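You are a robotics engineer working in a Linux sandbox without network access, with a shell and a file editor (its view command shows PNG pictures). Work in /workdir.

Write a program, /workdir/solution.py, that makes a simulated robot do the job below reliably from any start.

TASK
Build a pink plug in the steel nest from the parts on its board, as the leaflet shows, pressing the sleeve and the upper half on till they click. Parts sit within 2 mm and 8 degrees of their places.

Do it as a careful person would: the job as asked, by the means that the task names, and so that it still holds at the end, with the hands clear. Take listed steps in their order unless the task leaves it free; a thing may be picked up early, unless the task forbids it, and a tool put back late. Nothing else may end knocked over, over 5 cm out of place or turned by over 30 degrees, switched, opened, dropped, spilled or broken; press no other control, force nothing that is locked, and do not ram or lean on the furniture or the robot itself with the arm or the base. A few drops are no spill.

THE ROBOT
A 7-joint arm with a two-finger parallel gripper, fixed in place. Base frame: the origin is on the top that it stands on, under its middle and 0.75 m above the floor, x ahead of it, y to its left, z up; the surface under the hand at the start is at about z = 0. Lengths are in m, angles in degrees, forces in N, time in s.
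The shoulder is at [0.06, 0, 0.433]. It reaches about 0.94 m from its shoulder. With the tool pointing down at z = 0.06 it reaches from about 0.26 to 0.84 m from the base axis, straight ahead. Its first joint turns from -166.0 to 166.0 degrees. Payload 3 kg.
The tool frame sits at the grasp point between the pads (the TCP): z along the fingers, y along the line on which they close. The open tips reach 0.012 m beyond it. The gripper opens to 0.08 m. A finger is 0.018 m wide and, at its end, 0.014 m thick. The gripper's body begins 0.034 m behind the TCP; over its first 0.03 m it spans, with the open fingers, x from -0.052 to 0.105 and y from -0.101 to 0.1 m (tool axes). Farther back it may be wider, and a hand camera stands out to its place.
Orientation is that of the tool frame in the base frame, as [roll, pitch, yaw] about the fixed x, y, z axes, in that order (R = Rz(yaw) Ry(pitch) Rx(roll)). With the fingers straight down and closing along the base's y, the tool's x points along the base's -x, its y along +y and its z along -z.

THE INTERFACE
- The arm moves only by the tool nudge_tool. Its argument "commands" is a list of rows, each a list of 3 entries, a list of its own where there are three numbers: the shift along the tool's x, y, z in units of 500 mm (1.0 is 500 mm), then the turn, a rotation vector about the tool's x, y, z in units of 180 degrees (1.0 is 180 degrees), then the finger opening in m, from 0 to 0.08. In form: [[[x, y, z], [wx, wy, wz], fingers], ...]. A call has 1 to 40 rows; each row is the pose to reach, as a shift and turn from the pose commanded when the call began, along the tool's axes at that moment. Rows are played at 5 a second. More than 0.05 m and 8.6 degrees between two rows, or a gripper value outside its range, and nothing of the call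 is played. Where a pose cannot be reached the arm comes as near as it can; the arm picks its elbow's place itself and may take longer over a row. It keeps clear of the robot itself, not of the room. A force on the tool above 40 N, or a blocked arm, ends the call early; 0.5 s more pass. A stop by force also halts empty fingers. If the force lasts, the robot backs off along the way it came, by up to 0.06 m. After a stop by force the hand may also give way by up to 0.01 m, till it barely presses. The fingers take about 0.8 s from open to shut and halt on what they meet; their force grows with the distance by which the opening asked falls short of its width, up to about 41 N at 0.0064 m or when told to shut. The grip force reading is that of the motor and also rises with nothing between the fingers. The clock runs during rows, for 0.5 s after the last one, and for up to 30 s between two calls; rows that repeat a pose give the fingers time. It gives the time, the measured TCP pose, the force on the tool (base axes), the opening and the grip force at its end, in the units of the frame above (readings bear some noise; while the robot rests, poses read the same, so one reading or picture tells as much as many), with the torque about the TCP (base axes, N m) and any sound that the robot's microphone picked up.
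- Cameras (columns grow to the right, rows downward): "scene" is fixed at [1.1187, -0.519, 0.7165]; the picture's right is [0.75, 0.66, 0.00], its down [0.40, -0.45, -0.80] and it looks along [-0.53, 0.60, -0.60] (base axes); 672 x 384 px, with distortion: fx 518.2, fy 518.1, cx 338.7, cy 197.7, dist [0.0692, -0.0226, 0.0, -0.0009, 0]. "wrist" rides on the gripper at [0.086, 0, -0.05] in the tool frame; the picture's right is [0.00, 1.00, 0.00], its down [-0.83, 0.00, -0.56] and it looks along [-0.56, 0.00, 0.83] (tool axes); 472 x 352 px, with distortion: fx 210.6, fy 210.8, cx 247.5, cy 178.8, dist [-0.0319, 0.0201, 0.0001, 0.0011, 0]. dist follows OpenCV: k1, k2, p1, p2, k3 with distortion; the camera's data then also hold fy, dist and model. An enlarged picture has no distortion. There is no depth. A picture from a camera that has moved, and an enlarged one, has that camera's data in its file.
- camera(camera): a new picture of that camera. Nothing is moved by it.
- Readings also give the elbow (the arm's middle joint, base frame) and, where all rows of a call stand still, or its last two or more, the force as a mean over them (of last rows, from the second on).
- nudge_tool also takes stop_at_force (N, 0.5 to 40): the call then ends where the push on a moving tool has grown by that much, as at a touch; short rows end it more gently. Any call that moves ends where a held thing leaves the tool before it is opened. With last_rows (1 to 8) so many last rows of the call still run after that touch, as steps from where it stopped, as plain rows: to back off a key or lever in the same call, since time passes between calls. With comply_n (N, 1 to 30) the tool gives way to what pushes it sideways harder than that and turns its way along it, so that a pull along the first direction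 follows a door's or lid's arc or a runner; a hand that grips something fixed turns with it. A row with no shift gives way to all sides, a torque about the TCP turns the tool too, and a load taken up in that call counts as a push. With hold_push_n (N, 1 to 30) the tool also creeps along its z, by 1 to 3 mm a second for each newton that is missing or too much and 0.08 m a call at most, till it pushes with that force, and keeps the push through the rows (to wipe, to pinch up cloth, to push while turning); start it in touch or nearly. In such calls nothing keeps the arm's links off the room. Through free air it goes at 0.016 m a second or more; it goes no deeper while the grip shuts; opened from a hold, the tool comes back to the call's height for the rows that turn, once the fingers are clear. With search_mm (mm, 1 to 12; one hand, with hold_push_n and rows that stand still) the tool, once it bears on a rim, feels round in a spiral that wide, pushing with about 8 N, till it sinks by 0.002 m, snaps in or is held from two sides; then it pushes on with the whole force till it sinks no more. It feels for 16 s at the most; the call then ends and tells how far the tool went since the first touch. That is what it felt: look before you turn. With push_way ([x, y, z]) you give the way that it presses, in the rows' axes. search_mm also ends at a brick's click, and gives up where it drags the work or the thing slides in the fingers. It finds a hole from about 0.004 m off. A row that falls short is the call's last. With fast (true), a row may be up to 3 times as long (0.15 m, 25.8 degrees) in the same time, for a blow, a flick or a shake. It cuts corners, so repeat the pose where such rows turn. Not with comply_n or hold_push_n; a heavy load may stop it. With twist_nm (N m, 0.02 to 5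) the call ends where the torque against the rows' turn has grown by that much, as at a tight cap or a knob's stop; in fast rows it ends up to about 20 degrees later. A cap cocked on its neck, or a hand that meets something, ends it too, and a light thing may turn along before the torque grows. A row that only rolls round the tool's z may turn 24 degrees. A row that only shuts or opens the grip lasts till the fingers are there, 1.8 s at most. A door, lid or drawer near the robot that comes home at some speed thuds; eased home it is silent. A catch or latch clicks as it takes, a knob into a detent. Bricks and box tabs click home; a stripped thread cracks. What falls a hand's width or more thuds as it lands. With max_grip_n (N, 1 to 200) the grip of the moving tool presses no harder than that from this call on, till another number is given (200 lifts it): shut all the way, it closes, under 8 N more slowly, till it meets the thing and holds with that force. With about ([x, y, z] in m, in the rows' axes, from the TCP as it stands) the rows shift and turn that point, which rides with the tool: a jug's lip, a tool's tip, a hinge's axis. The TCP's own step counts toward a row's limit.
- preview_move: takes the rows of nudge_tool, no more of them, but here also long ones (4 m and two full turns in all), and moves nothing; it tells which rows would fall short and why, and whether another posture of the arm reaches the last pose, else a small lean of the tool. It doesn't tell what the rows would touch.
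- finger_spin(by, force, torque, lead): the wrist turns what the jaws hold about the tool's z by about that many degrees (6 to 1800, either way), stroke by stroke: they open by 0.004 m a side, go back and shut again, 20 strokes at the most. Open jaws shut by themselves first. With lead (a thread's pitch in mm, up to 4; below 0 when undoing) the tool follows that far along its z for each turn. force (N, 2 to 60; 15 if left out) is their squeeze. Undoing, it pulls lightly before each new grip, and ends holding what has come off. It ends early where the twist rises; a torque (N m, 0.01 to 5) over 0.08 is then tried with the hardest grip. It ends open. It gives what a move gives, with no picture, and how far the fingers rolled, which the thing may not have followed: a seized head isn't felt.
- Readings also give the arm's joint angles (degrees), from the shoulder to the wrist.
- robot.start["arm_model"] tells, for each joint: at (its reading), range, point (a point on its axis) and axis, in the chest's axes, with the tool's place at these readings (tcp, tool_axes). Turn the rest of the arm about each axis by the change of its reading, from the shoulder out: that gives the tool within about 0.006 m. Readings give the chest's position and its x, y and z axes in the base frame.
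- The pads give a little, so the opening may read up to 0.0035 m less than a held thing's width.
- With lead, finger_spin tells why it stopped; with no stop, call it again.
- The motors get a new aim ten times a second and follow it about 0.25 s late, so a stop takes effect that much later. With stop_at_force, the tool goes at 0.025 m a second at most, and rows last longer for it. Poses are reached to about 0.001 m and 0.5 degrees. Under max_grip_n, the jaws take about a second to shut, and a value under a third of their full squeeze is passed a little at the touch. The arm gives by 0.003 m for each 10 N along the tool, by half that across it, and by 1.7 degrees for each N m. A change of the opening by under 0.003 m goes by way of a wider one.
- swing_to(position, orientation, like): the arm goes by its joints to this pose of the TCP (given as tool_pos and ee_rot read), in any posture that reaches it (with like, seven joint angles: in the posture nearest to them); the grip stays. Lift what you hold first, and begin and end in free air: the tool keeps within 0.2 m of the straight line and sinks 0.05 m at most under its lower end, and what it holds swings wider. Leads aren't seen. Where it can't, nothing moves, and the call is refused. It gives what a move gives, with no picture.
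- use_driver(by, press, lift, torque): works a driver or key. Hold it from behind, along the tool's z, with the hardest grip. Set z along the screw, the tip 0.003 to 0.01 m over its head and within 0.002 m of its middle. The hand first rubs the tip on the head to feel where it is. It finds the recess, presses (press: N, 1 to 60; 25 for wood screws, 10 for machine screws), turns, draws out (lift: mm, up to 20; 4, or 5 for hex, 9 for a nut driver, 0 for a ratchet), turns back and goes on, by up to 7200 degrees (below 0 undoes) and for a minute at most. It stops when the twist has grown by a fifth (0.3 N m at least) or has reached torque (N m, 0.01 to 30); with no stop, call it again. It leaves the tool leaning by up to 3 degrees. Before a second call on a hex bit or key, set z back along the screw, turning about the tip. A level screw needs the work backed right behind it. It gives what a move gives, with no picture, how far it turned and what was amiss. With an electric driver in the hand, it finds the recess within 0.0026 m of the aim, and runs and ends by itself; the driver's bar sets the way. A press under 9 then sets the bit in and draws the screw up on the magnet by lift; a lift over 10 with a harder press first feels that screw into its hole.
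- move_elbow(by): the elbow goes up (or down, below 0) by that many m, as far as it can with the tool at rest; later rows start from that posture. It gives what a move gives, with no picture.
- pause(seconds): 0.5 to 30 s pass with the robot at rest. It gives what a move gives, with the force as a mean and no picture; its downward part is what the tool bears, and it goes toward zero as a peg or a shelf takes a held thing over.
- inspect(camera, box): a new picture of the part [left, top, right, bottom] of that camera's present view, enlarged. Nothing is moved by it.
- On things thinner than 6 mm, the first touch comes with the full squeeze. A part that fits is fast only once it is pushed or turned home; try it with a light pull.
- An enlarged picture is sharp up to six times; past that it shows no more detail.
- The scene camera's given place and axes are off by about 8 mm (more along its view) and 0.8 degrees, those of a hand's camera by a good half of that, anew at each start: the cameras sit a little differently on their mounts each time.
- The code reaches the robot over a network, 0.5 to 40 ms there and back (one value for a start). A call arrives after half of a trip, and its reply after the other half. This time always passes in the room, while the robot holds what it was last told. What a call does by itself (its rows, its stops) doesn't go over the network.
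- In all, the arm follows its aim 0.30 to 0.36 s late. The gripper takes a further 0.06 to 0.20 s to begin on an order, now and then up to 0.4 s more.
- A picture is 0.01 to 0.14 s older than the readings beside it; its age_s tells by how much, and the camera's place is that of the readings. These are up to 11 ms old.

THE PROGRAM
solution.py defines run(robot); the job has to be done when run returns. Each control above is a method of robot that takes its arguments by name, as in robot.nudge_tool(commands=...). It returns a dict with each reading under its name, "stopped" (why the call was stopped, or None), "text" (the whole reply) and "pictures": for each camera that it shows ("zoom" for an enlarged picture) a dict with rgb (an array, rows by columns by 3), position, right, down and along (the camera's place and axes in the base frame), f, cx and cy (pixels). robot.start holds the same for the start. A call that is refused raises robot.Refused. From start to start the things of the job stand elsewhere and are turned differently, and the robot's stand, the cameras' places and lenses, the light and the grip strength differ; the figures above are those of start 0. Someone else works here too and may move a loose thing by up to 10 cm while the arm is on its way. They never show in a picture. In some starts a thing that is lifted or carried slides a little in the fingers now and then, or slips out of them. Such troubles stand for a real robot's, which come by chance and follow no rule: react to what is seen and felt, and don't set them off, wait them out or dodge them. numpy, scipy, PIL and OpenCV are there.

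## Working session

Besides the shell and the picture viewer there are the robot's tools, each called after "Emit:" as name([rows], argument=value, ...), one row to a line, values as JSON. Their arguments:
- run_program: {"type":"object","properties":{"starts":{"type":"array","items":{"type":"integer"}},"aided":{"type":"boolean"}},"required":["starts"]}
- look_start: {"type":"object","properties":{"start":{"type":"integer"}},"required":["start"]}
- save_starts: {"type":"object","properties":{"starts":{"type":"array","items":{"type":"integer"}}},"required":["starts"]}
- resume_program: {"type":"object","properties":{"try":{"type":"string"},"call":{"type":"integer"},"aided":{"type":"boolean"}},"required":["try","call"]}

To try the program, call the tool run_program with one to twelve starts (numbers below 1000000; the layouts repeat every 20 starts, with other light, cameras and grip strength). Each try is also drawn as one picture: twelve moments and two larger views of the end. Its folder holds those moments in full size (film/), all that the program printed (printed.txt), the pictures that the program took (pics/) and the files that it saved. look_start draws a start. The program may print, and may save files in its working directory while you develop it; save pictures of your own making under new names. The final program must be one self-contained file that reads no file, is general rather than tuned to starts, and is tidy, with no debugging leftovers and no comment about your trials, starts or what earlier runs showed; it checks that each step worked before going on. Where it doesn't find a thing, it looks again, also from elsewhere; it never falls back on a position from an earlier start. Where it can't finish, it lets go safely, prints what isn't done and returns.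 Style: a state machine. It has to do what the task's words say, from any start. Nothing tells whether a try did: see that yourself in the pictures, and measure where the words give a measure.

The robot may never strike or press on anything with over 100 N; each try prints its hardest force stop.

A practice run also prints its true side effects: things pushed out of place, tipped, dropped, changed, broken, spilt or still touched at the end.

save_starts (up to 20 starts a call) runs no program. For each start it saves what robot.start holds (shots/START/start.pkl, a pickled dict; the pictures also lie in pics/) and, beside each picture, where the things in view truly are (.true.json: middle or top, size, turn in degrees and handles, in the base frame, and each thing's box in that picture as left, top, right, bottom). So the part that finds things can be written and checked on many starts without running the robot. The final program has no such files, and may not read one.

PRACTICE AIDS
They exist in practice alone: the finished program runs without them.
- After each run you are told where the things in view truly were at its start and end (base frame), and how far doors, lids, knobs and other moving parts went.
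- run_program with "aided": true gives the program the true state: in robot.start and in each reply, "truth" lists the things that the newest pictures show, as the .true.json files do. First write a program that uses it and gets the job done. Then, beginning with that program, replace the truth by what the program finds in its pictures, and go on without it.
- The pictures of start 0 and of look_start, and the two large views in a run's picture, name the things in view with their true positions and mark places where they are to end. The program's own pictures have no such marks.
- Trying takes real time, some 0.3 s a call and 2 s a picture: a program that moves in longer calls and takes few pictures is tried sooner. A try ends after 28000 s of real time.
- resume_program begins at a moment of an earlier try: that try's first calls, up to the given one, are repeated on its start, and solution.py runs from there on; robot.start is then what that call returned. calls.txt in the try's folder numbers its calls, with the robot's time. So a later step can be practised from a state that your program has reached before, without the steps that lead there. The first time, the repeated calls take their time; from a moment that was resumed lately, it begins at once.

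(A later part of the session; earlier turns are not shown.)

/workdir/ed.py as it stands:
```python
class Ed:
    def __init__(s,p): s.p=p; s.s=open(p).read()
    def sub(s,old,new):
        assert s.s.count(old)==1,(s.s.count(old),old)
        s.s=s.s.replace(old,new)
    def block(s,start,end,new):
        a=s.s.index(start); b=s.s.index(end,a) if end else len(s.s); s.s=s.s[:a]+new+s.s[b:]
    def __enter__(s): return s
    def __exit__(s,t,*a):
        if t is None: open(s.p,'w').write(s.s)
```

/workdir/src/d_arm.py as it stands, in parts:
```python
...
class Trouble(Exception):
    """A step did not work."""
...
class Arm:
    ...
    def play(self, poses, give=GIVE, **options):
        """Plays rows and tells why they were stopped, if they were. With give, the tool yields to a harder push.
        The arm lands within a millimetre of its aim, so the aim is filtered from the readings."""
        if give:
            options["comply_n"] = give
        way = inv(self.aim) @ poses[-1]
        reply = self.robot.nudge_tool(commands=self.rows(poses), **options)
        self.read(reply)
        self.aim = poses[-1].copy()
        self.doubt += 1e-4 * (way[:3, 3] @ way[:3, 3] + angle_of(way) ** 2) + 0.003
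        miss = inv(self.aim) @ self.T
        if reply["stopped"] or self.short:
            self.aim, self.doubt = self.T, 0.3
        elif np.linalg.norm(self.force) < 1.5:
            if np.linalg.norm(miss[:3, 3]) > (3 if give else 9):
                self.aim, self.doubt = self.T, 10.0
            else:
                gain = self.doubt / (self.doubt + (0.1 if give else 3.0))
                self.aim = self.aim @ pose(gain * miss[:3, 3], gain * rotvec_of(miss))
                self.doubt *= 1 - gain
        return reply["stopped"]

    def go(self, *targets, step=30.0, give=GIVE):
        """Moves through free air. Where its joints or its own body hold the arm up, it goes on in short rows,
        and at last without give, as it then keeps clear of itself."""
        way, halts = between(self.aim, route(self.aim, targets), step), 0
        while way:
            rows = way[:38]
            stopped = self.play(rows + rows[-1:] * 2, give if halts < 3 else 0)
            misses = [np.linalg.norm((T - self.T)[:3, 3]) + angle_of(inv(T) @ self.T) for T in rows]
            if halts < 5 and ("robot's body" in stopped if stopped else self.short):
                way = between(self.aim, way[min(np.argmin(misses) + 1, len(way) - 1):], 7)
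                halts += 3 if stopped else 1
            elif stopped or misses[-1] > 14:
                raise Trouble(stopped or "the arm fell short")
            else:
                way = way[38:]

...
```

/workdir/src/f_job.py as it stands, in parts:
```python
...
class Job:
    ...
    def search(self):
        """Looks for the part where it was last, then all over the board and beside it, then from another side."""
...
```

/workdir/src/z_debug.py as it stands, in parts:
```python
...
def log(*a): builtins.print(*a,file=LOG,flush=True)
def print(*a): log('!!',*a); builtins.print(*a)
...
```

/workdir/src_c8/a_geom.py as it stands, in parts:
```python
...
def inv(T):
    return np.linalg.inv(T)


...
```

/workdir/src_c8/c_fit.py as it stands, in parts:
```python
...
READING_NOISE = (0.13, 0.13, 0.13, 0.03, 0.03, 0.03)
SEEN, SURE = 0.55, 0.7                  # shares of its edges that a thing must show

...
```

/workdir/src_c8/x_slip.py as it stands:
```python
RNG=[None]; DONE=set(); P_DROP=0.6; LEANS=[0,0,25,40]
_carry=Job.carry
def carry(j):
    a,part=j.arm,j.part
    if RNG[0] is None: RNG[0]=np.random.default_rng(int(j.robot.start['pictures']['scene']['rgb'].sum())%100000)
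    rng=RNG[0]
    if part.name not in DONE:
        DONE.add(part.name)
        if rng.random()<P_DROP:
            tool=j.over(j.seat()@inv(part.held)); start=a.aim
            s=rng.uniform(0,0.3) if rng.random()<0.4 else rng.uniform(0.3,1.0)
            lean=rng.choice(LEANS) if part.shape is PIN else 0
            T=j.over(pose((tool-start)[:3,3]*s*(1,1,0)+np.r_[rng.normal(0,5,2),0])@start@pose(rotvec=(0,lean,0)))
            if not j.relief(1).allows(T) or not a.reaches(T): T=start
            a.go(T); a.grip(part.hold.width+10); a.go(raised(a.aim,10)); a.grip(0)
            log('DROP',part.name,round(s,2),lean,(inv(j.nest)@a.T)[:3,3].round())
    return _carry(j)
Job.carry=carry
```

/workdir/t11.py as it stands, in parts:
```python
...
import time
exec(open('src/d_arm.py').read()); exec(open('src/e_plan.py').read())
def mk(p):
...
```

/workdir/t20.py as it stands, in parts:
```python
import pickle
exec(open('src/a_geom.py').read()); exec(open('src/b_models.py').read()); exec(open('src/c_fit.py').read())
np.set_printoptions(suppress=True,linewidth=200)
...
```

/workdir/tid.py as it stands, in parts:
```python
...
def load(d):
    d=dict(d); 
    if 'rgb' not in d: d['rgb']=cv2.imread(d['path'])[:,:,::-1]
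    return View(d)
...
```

```bash
cd /workdir && python3 - <<'E'
from ed import Ed
with Ed('src/d_arm.py') as e:
    e.sub('''        miss = inv(self.aim) @ self.T
        if reply["stopped"] or self.short:
            self.aim, self.doubt = self.T, 0.3
''','''        miss, stopped = inv(self.aim) @ self.T, reply["stopped"] or ""
        if stopped or self.short:
            self.aim, self.doubt = self.T, 0.3
''')
    e.sub('''        return reply["stopped"]
''','''        if "left the tool" in stopped and not self.opening:
            raise Trouble("it has slipped out of the fingers")
        return stopped
''')
    e.sub('''("robot's body" in stopped if stopped else self.short)''','''(re.search("robot's body|left the tool", stopped) if stopped else self.short)''')
    e.sub("halts += 3 if stopped else 1","halts += 3 if \"body\" in stopped else 1")
with Ed('src/c_fit.py') as e:
    e.sub("SEEN, SURE = 0.55, 0.7 ","SEEN, SURE = 0.55, 0.65")
with Ed('src/x_slip.py') as e:
    e.sub("P_DROP=0.6","P_DROP=0.55")
    e.sub("if rng.random()<P_DROP:","if rng.random()<(P_DROP if part.core else 0.25):")
E
./build.sh a_geom b_models c_fit d_arm e_plan f_job z_debug x_slip
```

```text
(no output)
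```

Emit:
run_program(starts=[53,54,55,56,57,58])

```text
start 53: the program ran to its end; ended at 273 s after 230 calls; force stops 0; side effects: none; picture: runs/045_start53/film.png
truly, at the start (base frame, m): lower plug half middle [0.345, -0.006, 0.023], turned 0.0 degrees; terminal pin middle [0.556, -0.014, 0.024], turned 0.0 degrees; terminal pin middle [0.598, -0.014, 0.024], turned 0.0 degrees; cord sleeve middle [0.575, 0.055, 0.024], turned 0.0 degrees; upper plug half middle [0.345, 0.059, 0.023], turned 0.0 degrees; steel plug nest middle [0.46, 0.02, 0.027], turned 0.0 degrees; plug work board middle [0.46, 0.02, 0.011], turned 0.0 degrees; plug leaflet middle [0.852, 0.083, 0.133], turned -2.0 degrees
truly, at the end (base frame, m): lower plug half middle [0.461, 0.019, 0.035], turned 0.0 degrees; terminal pin middle [0.467, 0.042, 0.038], turned 0.0 degrees; terminal pin middle [0.454, 0.042, 0.038], turned 1.0 degrees; cord sleeve middle [0.461, -0.01, 0.039], turned -1.0 degrees; upper plug half middle [0.461, 0.019, 0.043], turned 0.0 degrees; steel plug nest middle [0.46, 0.02, 0.027], turned 0.0 degrees; plug work board middle [0.46, 0.02, 0.011], turned 0.0 degrees; plug pin middle [0.484, 0.336, 0.002], turned -122.0 degrees; plug pin middle [0.468, 0.346, 0.002], turned 81.0 degrees; yellow screwdriver middle [0.395, 0.354, 0.008], turned 4.0 degrees; socket box middle [0.642, 0.35, 0.019], turned 28.0 degrees; plug leaflet middle [0.852, 0.083, 0.133], turned -2.0 degrees; plug cover middle [0.544, 0.399, 0.004], turned 150.0 degrees; pink plug body middle [0.522, 0.422, 0.004], turned -22.0 degrees
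truly, parts that move: carton lock tab turns from 0 (shut) to 120 (open) degrees: 165 at the start, 165 to 165 on the way, 165 at the end; wide carton flap turns from 0 (shut) to 120 (open) degrees: 214 at the start, 214 to 214 on the way, 214 at the end
second pin, carry: the fingers do not hold it

start 54: the program ran to its end; ended at 338 s after 259 calls; force stops 0; side effects: none; picture: runs/045_start54/film.png
truly, at the start (base frame, m): lower plug half middle [0.345, -0.006, 0.023], turned 0.0 degrees; terminal pin middle [0.556, -0.014, 0.024], turned 0.0 degrees; terminal pin middle [0.598, -0.014, 0.024], turned 0.0 degrees; cord sleeve middle [0.575, 0.055, 0.024], turned 0.0 degrees; upper plug half middle [0.345, 0.059, 0.023], turned 0.0 degrees; steel plug nest middle [0.46, 0.02, 0.027], turned 0.0 degrees; plug work board middle [0.46, 0.02, 0.011], turned 0.0 degrees
truly, at the end (base frame, m): lower plug half middle [0.461, 0.019, 0.035], turned 0.0 degrees; terminal pin middle [0.467, 0.042, 0.038], turned 0.0 degrees; terminal pin middle [0.454, 0.041, 0.038], turned 0.0 degrees; cord sleeve middle [0.461, -0.01, 0.039], turned 0.0 degrees; upper plug half middle [0.461, 0.019, 0.043], turned 0.0 degrees; steel plug nest middle [0.46, 0.02, 0.027], turned 0.0 degrees; plug work board middle [0.46, 0.02, 0.011], turned 0.0 degrees; plug pin middle [0.484, 0.336, 0.002], turned -122.0 degrees; plug pin middle [0.468, 0.346, 0.002], turned 81.0 degrees; yellow screwdriver middle [0.395, 0.354, 0.008], turned 4.0 degrees; socket box middle [0.642, 0.35, 0.019], turned 28.0 degrees; plug leaflet middle [0.856, 0.079, 0.133], turned -2.0 degrees; plug cover middle [0.544, 0.399, 0.004], turned 150.0 degrees; pink plug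 body middle [0.522, 0.422, 0.004], turned -22.0 degrees
truly, parts that move: carton lock tab turns from 0 (shut) to 120 (open) degrees: 165 at the start, 165 to 165 on the way, 165 at the end; wide carton flap turns from 0 (shut) to 120 (open) degrees: 214 at the start, 214 to 214 on the way, 214 at the end
lower half, carry: the fingers do not hold it
first pin, carry: the fingers do not hold it

start 55: the program ran to its end; ended at 338 s after 324 calls; force stops 0; side effects: none; picture: runs/045_start55/film.png
truly, at the start (base frame, m): lower plug half middle [0.345, 0.044, 0.023], turned 0.0 degrees; terminal pin middle [0.556, 0.036, 0.024], turned 0.0 degrees; terminal pin middle [0.598, 0.036, 0.024], turned 0.0 degrees; cord sleeve middle [0.575, 0.105, 0.024], turned 0.0 degrees; upper plug half middle [0.345, 0.109, 0.023], turned 0.0 degrees; steel plug nest middle [0.46, 0.07, 0.027], turned 0.0 degrees; plug work board middle [0.46, 0.07, 0.011], turned 0.0 degrees
truly, at the end (base frame, m): lower plug half middle [0.46, 0.068, 0.035], turned -1.0 degrees; terminal pin middle [0.467, 0.091, 0.038], turned -2.0 degrees; terminal pin middle [0.562, 0.053, 0.013], turned 0.0 degrees; cord sleeve middle [0.575, 0.105, 0.024], turned 0.0 degrees; upper plug half middle [0.345, 0.108, 0.023], turned 0.0 degrees; steel plug nest middle [0.46, 0.07, 0.027], turned 0.0 degrees; plug work board middle [0.46, 0.07, 0.011], turned 0.0 degrees; yellow screwdriver middle [0.395, 0.404, 0.008], turned 4.0 degrees; socket box middle [0.642, 0.4, 0.019], turned 28.0 degrees; plug cover middle [0.544, 0.449, 0.004], turned 150.0 degrees; plug leaflet middle [0.854, 0.173, 0.133], turned 5.0 degrees; pink plug body middle [0.522, 0.472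, 0.004], turned -22.0 degrees
second pin, carry: the fingers do not hold it
second pin, drag: the hand cannot get at it
second pin, drag: the hand cannot get at it
second pin, drag: the hand cannot get at it
second pin, drag: the hand cannot get at it
second pin, drag: the hand cannot get at it
second pin, drag: the hand cannot get at it
second pin, drag: the hand cannot get at it
second pin, drag: the hand cannot get at it
second pin, drag: the hand cannot get at it
second pin, drag: the hand cannot get at it
Not in place: second pin, sleeve, upper half

start 56: the program ran to its end; ended at 551 s after 470 calls; force stops 0; side effects: none; picture: runs/045_start56/film.png
truly, at the start (base frame, m): lower plug half middle [0.345, 0.044, 0.023], turned 0.0 degrees; terminal pin middle [0.556, 0.036, 0.024], turned 0.0 degrees; terminal pin middle [0.598, 0.036, 0.024], turned 0.0 degrees; cord sleeve middle [0.575, 0.105, 0.024], turned 0.0 degrees; upper plug half middle [0.345, 0.109, 0.023], turned 0.0 degrees; steel plug nest middle [0.46, 0.07, 0.027], turned 0.0 degrees; plug work board middle [0.46, 0.07, 0.011], turned 0.0 degrees
truly, at the end (base frame, m): lower plug half middle [0.46, 0.069, 0.035], turned 0.0 degrees; terminal pin middle [0.598, 0.036, 0.024], turned 0.0 degrees; cord sleeve middle [0.575, 0.105, 0.024], turned 0.0 degrees; upper plug half middle [0.345, 0.109, 0.023], turned 0.0 degrees; steel plug nest middle [0.46, 0.071, 0.027], turned 0.0 degrees; plug work board middle [0.46, 0.07, 0.011], turned 0.0 degrees
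truly, parts that move: carton lock tab turns from 0 (shut) to 120 (open) degrees: 165 at the start, 165 to 165 on the way, 165 at the end; wide carton flap turns from 0 (shut) to 120 (open) degrees: 214 at the start, 214 to 214 on the way, 214 at the end; narrow carton flap turns from 0 (shut) to 120 (open) degrees: 103 at the start, 103 to 103 on the way, 103 at the end; red wire root turns from -90 (shut) to 90 (open) degrees: -0 at the start, -0 to -0 on the way, -0 at the end; white wire root turns from -90 (shut) to 90 (open) degrees: -0 at the start, -0 to -0 on the way, -0 at the end; red wire turns from -90 (shut) to 90 (open) degrees: -0 at the start, -0 to -0 on the way, -0 at the end; white wire turns from -90 (shut) to 90 (open) degrees: -0 at the start, -0 to -0 on the way, -0 at the end; terminal screw turns from 720 (shut) to 0 (open) degrees: 720 at the start, 720 to 720 on the way, 720 at the end
first pin, carry: the fingers do not hold it
first pin, grasp: the fingers do not hold it
first pin, search: the nest is not where it was seen
first pin, survey: the arm fell short
first pin, survey: the arm fell short
first pin, survey: the arm fell short
first pin, survey: the arm fell short
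first pin, survey: the arm fell short
first pin, survey: the arm fell short
first pin, survey: the arm fell short
first pin, survey: the arm fell short
Not in place: first pin, second pin, sleeve, upper half
first pin, leave: the arm fell short

start 57: the program ran to its end; ended at 683 s after 552 calls; force stops 0; side effects: none; picture: runs/045_start57/film.png
truly, at the start (base frame, m): lower plug half middle [0.345, 0.044, 0.023], turned 0.0 degrees; terminal pin middle [0.556, 0.036, 0.024], turned 0.0 degrees; terminal pin middle [0.598, 0.036, 0.024], turned 0.0 degrees; cord sleeve middle [0.575, 0.105, 0.024], turned 0.0 degrees; upper plug half middle [0.345, 0.109, 0.023], turned 0.0 degrees; steel plug nest middle [0.46, 0.07, 0.027], turned 0.0 degrees; plug work board middle [0.46, 0.07, 0.011], turned 0.0 degrees
truly, at the end (base frame, m): lower plug half middle [0.46, 0.068, 0.035], turned 0.0 degrees; terminal pin middle [0.466, 0.091, 0.038], turned 0.0 degrees; terminal pin middle [0.537, 0.105, 0.014], turned -80.0 degrees; cord sleeve middle [0.575, 0.104, 0.024], turned 0.0 degrees; upper plug half middle [0.345, 0.108, 0.023], turned 0.0 degrees; steel plug nest middle [0.46, 0.07, 0.027], turned 0.0 degrees; plug work board middle [0.46, 0.07, 0.011], turned 0.0 degrees; hex nut middle [0.489, 0.346, 0.001], turned 15.0 degrees; yellow screwdriver middle [0.395, 0.404, 0.008], turned 4.0 degrees; socket box middle [0.642, 0.4, 0.019], turned 28.0 degrees; plug leaflet middle [0.855, 0.113, 0.133], turned -3.0 degrees
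truly, parts that move: carton lock tab turns from 0 (shut) to 120 (open) degrees: 165 at the start, 165 to 165 on the way, 165 at the end; wide carton flap turns from 0 (shut) to 120 (open) degrees: 214 at the start, 214 to 214 on the way, 214 at the end
first pin, carry: the fingers do not hold it
second pin, carry: the fingers do not hold it
second pin, grasp: the arm fell short
second pin, grasp: a finger met something
second pin, grasp: the fingers do not hold it
Not in place: second pin, sleeve, upper half

start 58: the program ran to its end; ended at 297 s after 247 calls; force stops 0; side effects: none; picture: runs/045_start58/film.png
truly, at the start (base frame, m): lower plug half middle [0.345, 0.044, 0.023], turned 0.0 degrees; terminal pin middle [0.556, 0.036, 0.024], turned 0.0 degrees; terminal pin middle [0.598, 0.036, 0.024], turned 0.0 degrees; cord sleeve middle [0.575, 0.105, 0.024], turned 0.0 degrees; upper plug half middle [0.345, 0.109, 0.023], turned 0.0 degrees; steel plug nest middle [0.46, 0.07, 0.027], turned 0.0 degrees; plug work board middle [0.46, 0.07, 0.011], turned 0.0 degrees
truly, at the end (base frame, m): lower plug half middle [0.46, 0.069, 0.035], turned 0.0 degrees; terminal pin middle [0.467, 0.092, 0.038], turned 0.0 degrees; terminal pin middle [0.454, 0.091, 0.038], turned -1.0 degrees; cord sleeve middle [0.46, 0.04, 0.039], turned 0.0 degrees; upper plug half middle [0.46, 0.069, 0.043], turned -1.0 degrees; steel plug nest middle [0.46, 0.07, 0.027], turned 0.0 degrees; plug work board middle [0.46, 0.07, 0.011], turned 0.0 degrees; plug pin middle [0.484, 0.386, 0.002], turned -122.0 degrees; plug pin middle [0.468, 0.396, 0.002], turned 81.0 degrees; yellow screwdriver middle [0.395, 0.404, 0.008], turned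 4.0 degrees; socket box middle [0.642, 0.4, 0.019], turned 28.0 degrees; plug leaflet middle [0.857, 0.141, 0.133], turned 6.0 degrees; plug cover middle [0.544, 0.449, 0.004], turned 150.0 degrees; pink plug body middle [0.522, 0.472, 0.004], turned -22.0 degrees
truly, parts that move: carton lock tab turns from 0 (shut) to 120 (open) degrees: 165 at the start, 165 to 165 on the way, 165 at the end; wide carton flap turns from 0 (shut) to 120 (open) degrees: 214 at the start, 214 to 214 on the way, 214 at the end
sleeve, carry: the fingers do not hold it
```

```bash
cd /workdir && cat > lg.sh <<'E'
#!/bin/bash
# lg.sh run from-pattern lines [extra filter]
awk -v p="$2" '$0~p{f=1} f' runs/$1/log.txt | grep -E "^[a-z_]+ \[|!!|examine|DROP|touch| grasp |no grasp|goes_in|let go${4:+|$4}" | grep -vE '^(approach|recover|align|insert) ' | sed -E 's/ cpu [0-9]+//; s/\[ /[/g' | tr -s ' ' | cut -c1-${W:-170} | head -$3
E
chmod +x lg.sh; for s in 55 56 57; do echo == $s; ./lg.sh 045_start$s DROP $([ $s = 55 ] && echo 7 || echo 70); done
```

```text
== 55
DROP second pin 0.23 0 [103. -18. 69.]
carry [second pin] call 92 t 115.2 [14 36 -6 131 15 14 -5]
!! second pin, carry: the fingers do not hold it
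search [second pin] call 95 t 118.0 [15 35 -6 132 15 14 -5]
 examine [103. -27. 3.] -> [102.1 -17.5 -1.13 -7.57 0.26 -0.11] tilt 8 354 0.77
review [second pin] call 110 t 128.5 [20 36 -6 128 14 17 1]
grasp [second pin] call 116 t 136.8 [17 33 -1 146 18 1 -2]
== 56
DROP first pin 0.97 25 [3. 17. 69.]
carry [first pin] call 66 t 84.5 [22 34 -9 132 16 40 -2]
!! first pin, carry: the fingers do not hold it
search [first pin] call 69 t 87.3 [22 32 -9 132 15 41 -1]
 examine [-5. 10. 27.] -> [-6.84 21.16 29.01 18.83 60.72 -8.91] tilt 64 440 0.81
grasp [first pin] call 84 t 99.2 [29 29 -5 145 21 6 4]
 no grasp
drag [first pin] call 84 t 99.2 [29 29 -5 145 21 6 4]
 touch [-2.01 9.95 48.3 -0.02 0. 0. ] at [-2.29 10.15 47.68 0.08 -0.1 0.36] [0.8 0.6 0.5]
search [first pin] call 94 t 129.2 [21 33 -1 146 21 1 -2]
 examine [-6. 9. 26.] -> [-7.04 20.41 29.07 14.17 70.3 -9.79] tilt 72 440 0.8
grasp [first pin] call 109 t 141.4 [27 29 -4 146 20 6 3]
 no grasp
drag [first pin] call 109 t 141.4 [27 29 -4 146 20 6 3]
 touch [-5.65 -2.73 45.99 -0.02 0. 0. ] at [-5.4 -2.99 45.36 0.18 0. 0.06] [-0.64 0.49 2.59]
search [first pin] call 118 t 168.6 [13 32 2 152 19 -3 -5]
 examine [-6. 9. 27.] -> [-9.5 20.11 27.04 9.35 48.61 -1.95] tilt 49 409 0.81
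grasp [first pin] call 133 t 180.3 [27 29 -4 146 20 6 4]
 no grasp
drag [first pin] call 133 t 180.3 [27 29 -4 146 20 6 4]
 touch [-1.13 -1.15 47.31 -0.02 0.01 30. ] at [-0.98 -0.89 46.05 -0.14 0.08 30.03] [0.36 -0.04 1.37]
search [first pin] call 143 t 208.6 [11 33 0 147 4 0 -22]
 examine [-7. 9. 26.] -> [-9.72 21.2 28.21 11.24 61.08 1.2 ] tilt 62 333 0.71
grasp [first pin] call 158 t 220.4 [26 29 -3 146 17 5 6]
 no grasp
drag [first pin] call 158 t 220.4 [26 29 -3 146 17 5 6]
 touch [5.79 7.87 47.42 -0.01 0.01 60. ] at [5.57 8.01 45.68 -0.14 -0.18 60.16] [-0.03 0.12 -0.06]
search [first pin] call 169 t 251.3 [ 7 32 -1 149 -14 -1 -40]
 examine [-7. 8. 26.] -> [-1.17 11.98 31.5 -10.24 -11.04 -49.32] tilt 15 129 0.48
 examine [ 7. -24. 37.] -> [ 8.65 -10.37 32.42 -59.93 -158.14 34.14] tilt 156 34 0.4
 examine [-101. 68. 3.] -> [-117.86 56.14 17.46 -71.11 58.96 45.49] tilt 89 -10 0.34
 examine [-120. 70. 3.] -> [-120.38 60.76 7.29 16.23 29.63 81.29] tilt 31 33 0.39
 examine [ 78. -204. -6.] -> [ 92.36 -194.28 -2.49 86.21 -101.5 11.84] tilt 133 185 0.59
 examine [171. -211. -5.] -> [172.92 -189. 20.59 28.04 -54.02 -117.64] tilt 50 -18 0.33
 examine [-157. -70. 3.] -> [-164.97 -82.44 5.55 -178.38 1.48 7.86] tilt 175 94 0.46
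review [first pin] call 325 t 403.0 [-56 23 70 151 132 -29 -123]
grasp [first pin] call 328 t 405.8 [-21 52 41 124 108 -33 -104]
 grasp 65.2 axis [0. 0. 1.] 6.4 direct False open 16.4 [ 86.74 -196.15 3.15 -3.33 -9.63 -37.86]
!! first pin, grasp: the fingers do not hold it
search [first pin] call 339 t 424.9 [-30 52 28 109 113 -29 -94]
!! first pin, search: the nest is not where it was seen
survey [first pin] call 350 t 429.2 [-26 50 23 108 123 -26 -101]
!! first pin, survey: the arm fell short
survey [first pin] call 363 t 443.6 [-18 28 8 109 164 -33 -140]
!! first pin, survey: the arm fell short
survey [first pin] call 379 t 459.7 [-20 25 10 112 165 -32 -141]
!! first pin, survey: the arm fell short
survey [first pin] call 395 t 475.8 [-21 21 12 114 164 -33 -141]
!! first pin, survey: the arm fell short
survey [first pin] call 410 t 490.6 [-22 17 13 116 164 -33 -140]
!! first pin, survey: the arm fell short
survey [first pin] call 423 t 504.0 [-27 14 18 118 164 -33 -142]
!! first pin, survey: the arm fell short
survey [first pin] call 439 t 520.1 [-32 13 22 119 164 -33 -142]
!! first pin, survey: the arm fell short
survey [first pin] call 457 t 537.9 [-37 12 28 121 164 -33 -144]
!! first pin, survey: the arm fell short
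give_up [first pin] call 464 t 544.7 [-38 11 29 122 165 -33 -146]
!! Not in place: first pin, second pin, sleeve, upper half
leave [first pin] call 464 t 544.7 [-38 11 29 122 165 -33 -146]
!! first pin, leave: the arm fell short
== 57
DROP first pin 0.52 40 [96. -35. 69.]
carry [first pin] call 65 t 82.0 [11 35 -4 133 14 12 -7]
!! first pin, carry: the fingers do not hold it
search [first pin] call 68 t 84.6 [11 34 -5 133 14 13 -7]
 examine [96. -44. 14.] -> [95.85 -33.56 9.71 0.09 -0.39 -0.13] tilt 1 460 0.84
review [first pin] call 83 t 94.8 [18 35 -6 130 14 15 -1]
grasp [first pin] call 86 t 101.1 [12 33 1 148 17 0 -4]
 grasp 0.3 axis [0. 1. 0.] 29.0 direct True open 39.0 [95.74 -33.39 26.48 0.09 -0.39 -0.13]
carry [first pin] call 96 t 116.1 [10 37 -4 132 13 11 -6]
 goes_in True h 1.08 pred 1.26 1.26 [0.02 0.06 1.08 -0.43 0.03 -0.15] [-0.66 0.1 2.81] False
 let go at [6.31 20.19 25.4 -0.55 0.14 -0.15] vs seat [0.02 0.06 1.08 -0.43 0.03 -0.15] [-0.66 0.1 2.81] False
check [first pin] call 112 t 131.9 [17 33 -1 146 16 1 0]
review [second pin] call 114 t 131.9 [17 33 -1 146 16 1 0]
 grasp 1.9 axis [0. 1. 0.] 29.0 direct True open 39.0 [138. -34.7 26.77 0. -0. 0. ]
grasp [second pin] call 123 t 138.2 [10 41 -5 123 12 16 -5]
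 grasp 1.9 axis [0. 1. 0.] 29.0 direct True open 39.0 [138.09 -34.86 26.7 0. -0. 0.16]
DROP second pin 0.51 0 [53. -6. 69.]
carry [second pin] call 138 t 158.0 [14 33 -3 140 13 7 -2]
!! second pin, carry: the fingers do not hold it
search [second pin] call 141 t 160.7 [14 31 -4 141 13 8 -2]
 examine [89. -15. 3.] -> [77.96 -18.47 2.11 -71.17 65.24 63.85] tilt 90 433 0.81
review [second pin] call 156 t 171.0 [19 35 -5 131 12 15 4]
grasp [second pin] call 162 t 179.2 [15 33 0 146 14 0 1]
 grasp 40.4 axis [0. 0. 1.] 6.4 direct False open 16.4 [76.1 -12.62 12.66 0.12 0.06 -1.21]
carry [second pin] call 171 t 193.9 [12 36 -3 135 12 8 -1]
set_down [second pin] call 172 t 193.9 [12 36 -3 135 12 8 -1]
 let go at [-83.45 -51.41 2.46 122.59 19.69 -123.14] vs seat [-89.66 -71.35 -22.17 122.9 19.59 -123.18] [-0.3 -0.76 0.76] False
search [second pin] call 181 t 228.8 [11 32 -15 160 -36 -14 -67]
 examine [-89. -43. 3.] -> [-83.33 -51.76 2.19 120.41 20.68 -125.52] tilt 88 428 0.79
review [second pin] call 196 t 242.2 [15 25 4 162 14 -7 4]
grasp [second pin] call 202 t 249.9 [15 33 0 146 12 1 3]
 grasp 32.0 axis [0. 1. 0.] 29.0 direct False open 39.0 [-88.2 -53.07 12.44 2.1 -19.83 12.84]
!! second pin, grasp: the arm fell short
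search [second pin] call 211 t 260.1 [-1 35 7 163 4 -32 -9]
 examine [-89. -43. 3.] -> [-83.18 -52.24 1.48 121.56 21.71 -124.65] tilt 89 409 0.78
review [second pin] call 226 t 271.9 [14 25 7 161 24 -6 -4]
grasp [second pin] call 232 t 279.6 [18 33 -1 146 22 1 -4]
 grasp 39.0 axis [0. 0. 1.] 6.4 direct False open 16.4 [-87.71 -57.96 12.79 26.1 34.05 -73.59]
!! second pin, grasp: a finger met something
search [second pin] call 241 t 294.9 [-24 32 13 148 59 33 7]
 examine [-89. -42. 3.] -> [-83.2 -51.77 2.38 120.32 21.01 -125.58] tilt 88 454 0.81
review [second pin] call 256 t 307.7 [14 24 3 162 11 -6 6]
grasp [second pin] call 262 t 315.5 [14 33 0 146 9 0 5]
 grasp 32.1 axis [0. 1. 0.] 29.0 direct False open 39.0 [-88.81 -53.27 11.64 -0.16 0.08 13.09]
carry [second pin] call 271 t 329.8 [ 5 31 -1 162 0 -13 -9]
set_down [second pin] call 272 t 329.8 [ 5 31 -1 162 0 -13 -9]
 let go at [-89.08 51.31 2.09 -16.64 87.29 5.34] vs seat [-94.9 31.48 -22.33 -16.38 87.21 5.24] [0.21 0.06 0.07] False
search [second pin] call 281 t 352.7 [ 24 32 -11 155 -43 -9 -138]
 examine [-83. 43. 3.] -> [-88.86 52.05 2.15 -14.36 90.46 4.62] tilt 91 475 0.84
review [second pin] call 296 t 368.6 [32 26 2 155 34 -2 -1]
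grasp [second pin] call 302 t 376.6 [20 33 -1 145 27 2 -9]
 grasp 32.8 axis [0. 1. 0.] 29.0 direct False open 39.0 [-83.2 53.48 11.61 -0.16 0.08 12.15]
carry [second pin] call 312 t 391.5 [19 31 8 157 26 -9 -11]
set_down [second pin] call 313 t 391.5 [19 31 8 157 26 -9 -11]
 let go at [67.61 51.98 2.53 -13.43 89.61 5.02] vs seat [61.8 31.43 -21.6 -13.21 89.52 4.97] [0.47 -0.12 0. ] False
search [second pin] call 321 t 406.0 [24 37 -6 133 19 10 -12]
 examine [73. 43. 3.] -> [67.32 51.76 2.12 -14.78 90.54 5.28] tilt 92 500 0.88
review [second pin] call 336 t 416.6 [30 35 -8 131 19 15 4]
grasp [second pin] call 342 t 425.2 [18 33 -1 146 23 1 -5]
 grasp 32.7 axis [0. 1. 0.] 29.0 direct False open 39.0 [72.96 53.26 11.61 -0.16 0.08 12.83]
carry [second pin] call 351 t 439.4 [22 37 -4 134 15 9 -9]
set_down [second pin] call 352 t 439.4 [22 37 -4 134 15 9 -9]
 let go at [67.48 51.27 2.5 -10.24 89.93 5.52] vs seat [61.62 30.97 -21.64 -10. 89.83 5.47] [0.2 -0.04 0.13] False
search [second pin] call 360 t 453.6 [22 37 -4 133 16 10 -8]
 examine [73. 42. 3.] -> [67. 51.57 2.12 -13.51 90.75 3.97] tilt 92 503 0.88
review [second pin] call 375 t 464.2 [28 35 -7 131 16 14 6]
grasp [second pin] call 381 t 472.4 [17 33 -1 146 19 2 -2]
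 grasp 32.7 axis [0. 1. 0.] 29.0 direct False open 39.0 [72.68 52.9 11.62 -0.16 0.08 11.19]
carry [second pin] call 390 t 486.8 [21 37 -4 134 12 8 -6]
set_down [second pin] call 391 t 486.8 [21 37 -4 134 12 8 -6]
```

```bash
cd /workdir && cat mkcases.py | head -30; cat tid.py | head -30; python3 mkcases.py runs/045_start56 | tail -12
```

```text
# collects the examine calls of runs into cases/*.pkl
import glob,re,json,sys,pickle,os
import numpy as np, cv2
def vecs(l): return [np.array([float(x) for x in m.split()]) for m in re.findall(r'\[([-\d. e+]*)\]',l)]
os.makedirs('cases',exist_ok=True)
def raw(p):
    d=json.load(open(p[:-4]+'.json')); d['path']=p; return d
for d in sys.argv[1:]:
    if not os.path.exists(d+'/log.txt'): continue
    L=open(d+'/log.txt').read().split('\n')
    calls=[l.split() for l in open(d+'/calls.txt')]
    ins=[int(c[0]) for c in calls if c[-1]=='inspect']
    pics=sorted(glob.glob(d+'/pics/*_zoom.png'),key=lambda p:int(os.path.basename(p).split('_')[0]))
    if len(ins)!=len(pics): print(d,'mismatch',len(ins),len(pics)); continue
    heads=[i for i,l in enumerate(L) if re.match(r'[a-z_]+ \[',l)]
    seen=set()
    for a,b in zip(heads,heads[1:]):
        if not L[a].startswith('search'): continue
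        m=[l for l in L[:a] if l.startswith('    mount')]
        if not m: continue
        mount,nest=vecs(m[-1]); part=re.search(r'\[(.*)\]',L[a])[1]
        c0,c1=(int(re.search(r'call (\d+)',L[k])[1]) for k in (a,b))
        P=[raw(p) for n,p in zip(ins,pics) if c0<n<=c1]
        ex=[l for l in L[a:b] if l.startswith('    examine')]
        low=[p for p in P[1:] if p['position'][2]<0.19]
        tiles=[p for p in P[1:] if p['position'][2]>=0.19]
        if len(low)!=3*len(ex): print(d,'views',len(low),len(ex)); continue
        for k,l in enumerate(ex):
            spot,res=vecs(l); key=(part,*np.round(spot[:2]/6))
            if key in seen: continue
import glob,json,sys,pickle,time
for f in 'a_geom b_models c_fit d_arm e_plan'.split(): exec(open(f'src/{f}.py').read())
cv2.setNumThreads(1)
np.set_printoptions(suppress=True,linewidth=200)
def show(T): return np.round(np.r_[T[:3,3],rotvec_of(T)],1)
def load(d):
    d=dict(d); 
    if 'rgb' not in d: d['rgb']=cv2.imread(d['path'])[:,:,::-1]
    return View(d)
def P(v): return pose(v[:3],v[3:])
def case(name):
    c=pickle.load(open(f'cases/{name}.pkl','rb'))
    nest,M=P(c['nest']),P(c['mount']); parts=kit(); k=[p.name for p in parts].index(c['part'])
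    for i,p in enumerate(parts): p.T=nest@LOWER_SEAT@p.seat if i<k else nest@p.home
    if 'poses' in c:
        for p,T in zip(parts,c['poses']): p.T=T
    things=[(BOARD,nest),(NEST,nest)]+[(p.shape,p.T) for i,p in enumerate(parts) if i!=k]
    return [load(v) for v in c['views']],M,parts[k],move(nest,c['spot']),things,nest,c
LOWER_SEAT = flat(0, -1.52, NEST_FLOOR)
def draw(views,M,shape,T,things,text='',size=320):
    ims=[]
    for v in views:
        im=np.ascontiguousarray((v.rgb[:,:,::-1]*255).astype(np.uint8))
        if T is not None:
            s=Sighting(v,shape,Guess(T),hiders=things); s.select(M)
            if len(s.point)>=5:
                uv=v.pixels(move(s.frame(M)@T,s.point)); _,w,_,_=s.measure(M,0.15)
                for p,k in zip(uv,w): cv2.circle(im,tuple((p*16).astype(int)),10,(0,255,0) if k>0.15 else (255,0,0),-1,cv2.LINE_AA,4)
        ims.append(im[16:336,76:396] if size==320 else im)
    im=np.hstack(ims); cv2.putText(im,text,(5,18),0,0.55,(0,0,255),2); return im
```

```bash
cd /workdir && python3 - <<'E'
import glob,os,cv2,json,numpy as np
d='runs/045_start56'
calls=[l.split() for l in open(d+'/calls.txt')]
ins=[int(c[0]) for c in calls if c[-1]=='inspect']
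pics=sorted(glob.glob(d+'/pics/*_zoom.png'),key=lambda p:int(os.path.basename(p).split('_')[0]))
sel=[(n,p) for n,p in zip(ins,pics) if 69<n<=84][2:5]+[(n,p) for n,p in zip(ins,pics) if 169<n<=200][2:5]
far=[(n,p) for n,p in zip(ins,pics) if 169<n<=325 and json.load(open(p[:-4]+'.json'))['position'][2]<0.19]
sel+=far[12:15]
ims=[cv2.resize(cv2.imread(p)[16:336,76:396],(320,320)) for n,p in sel]
cv2.imwrite('/tmp/m.png',np.vstack([np.hstack(ims[i:i+3]) for i in range(0,len(ims)-2,3)])); print([n for n,p in sel])
E
```

```text
[78, 81, 84, 178, 181, 184, 277, 280, 283]
```

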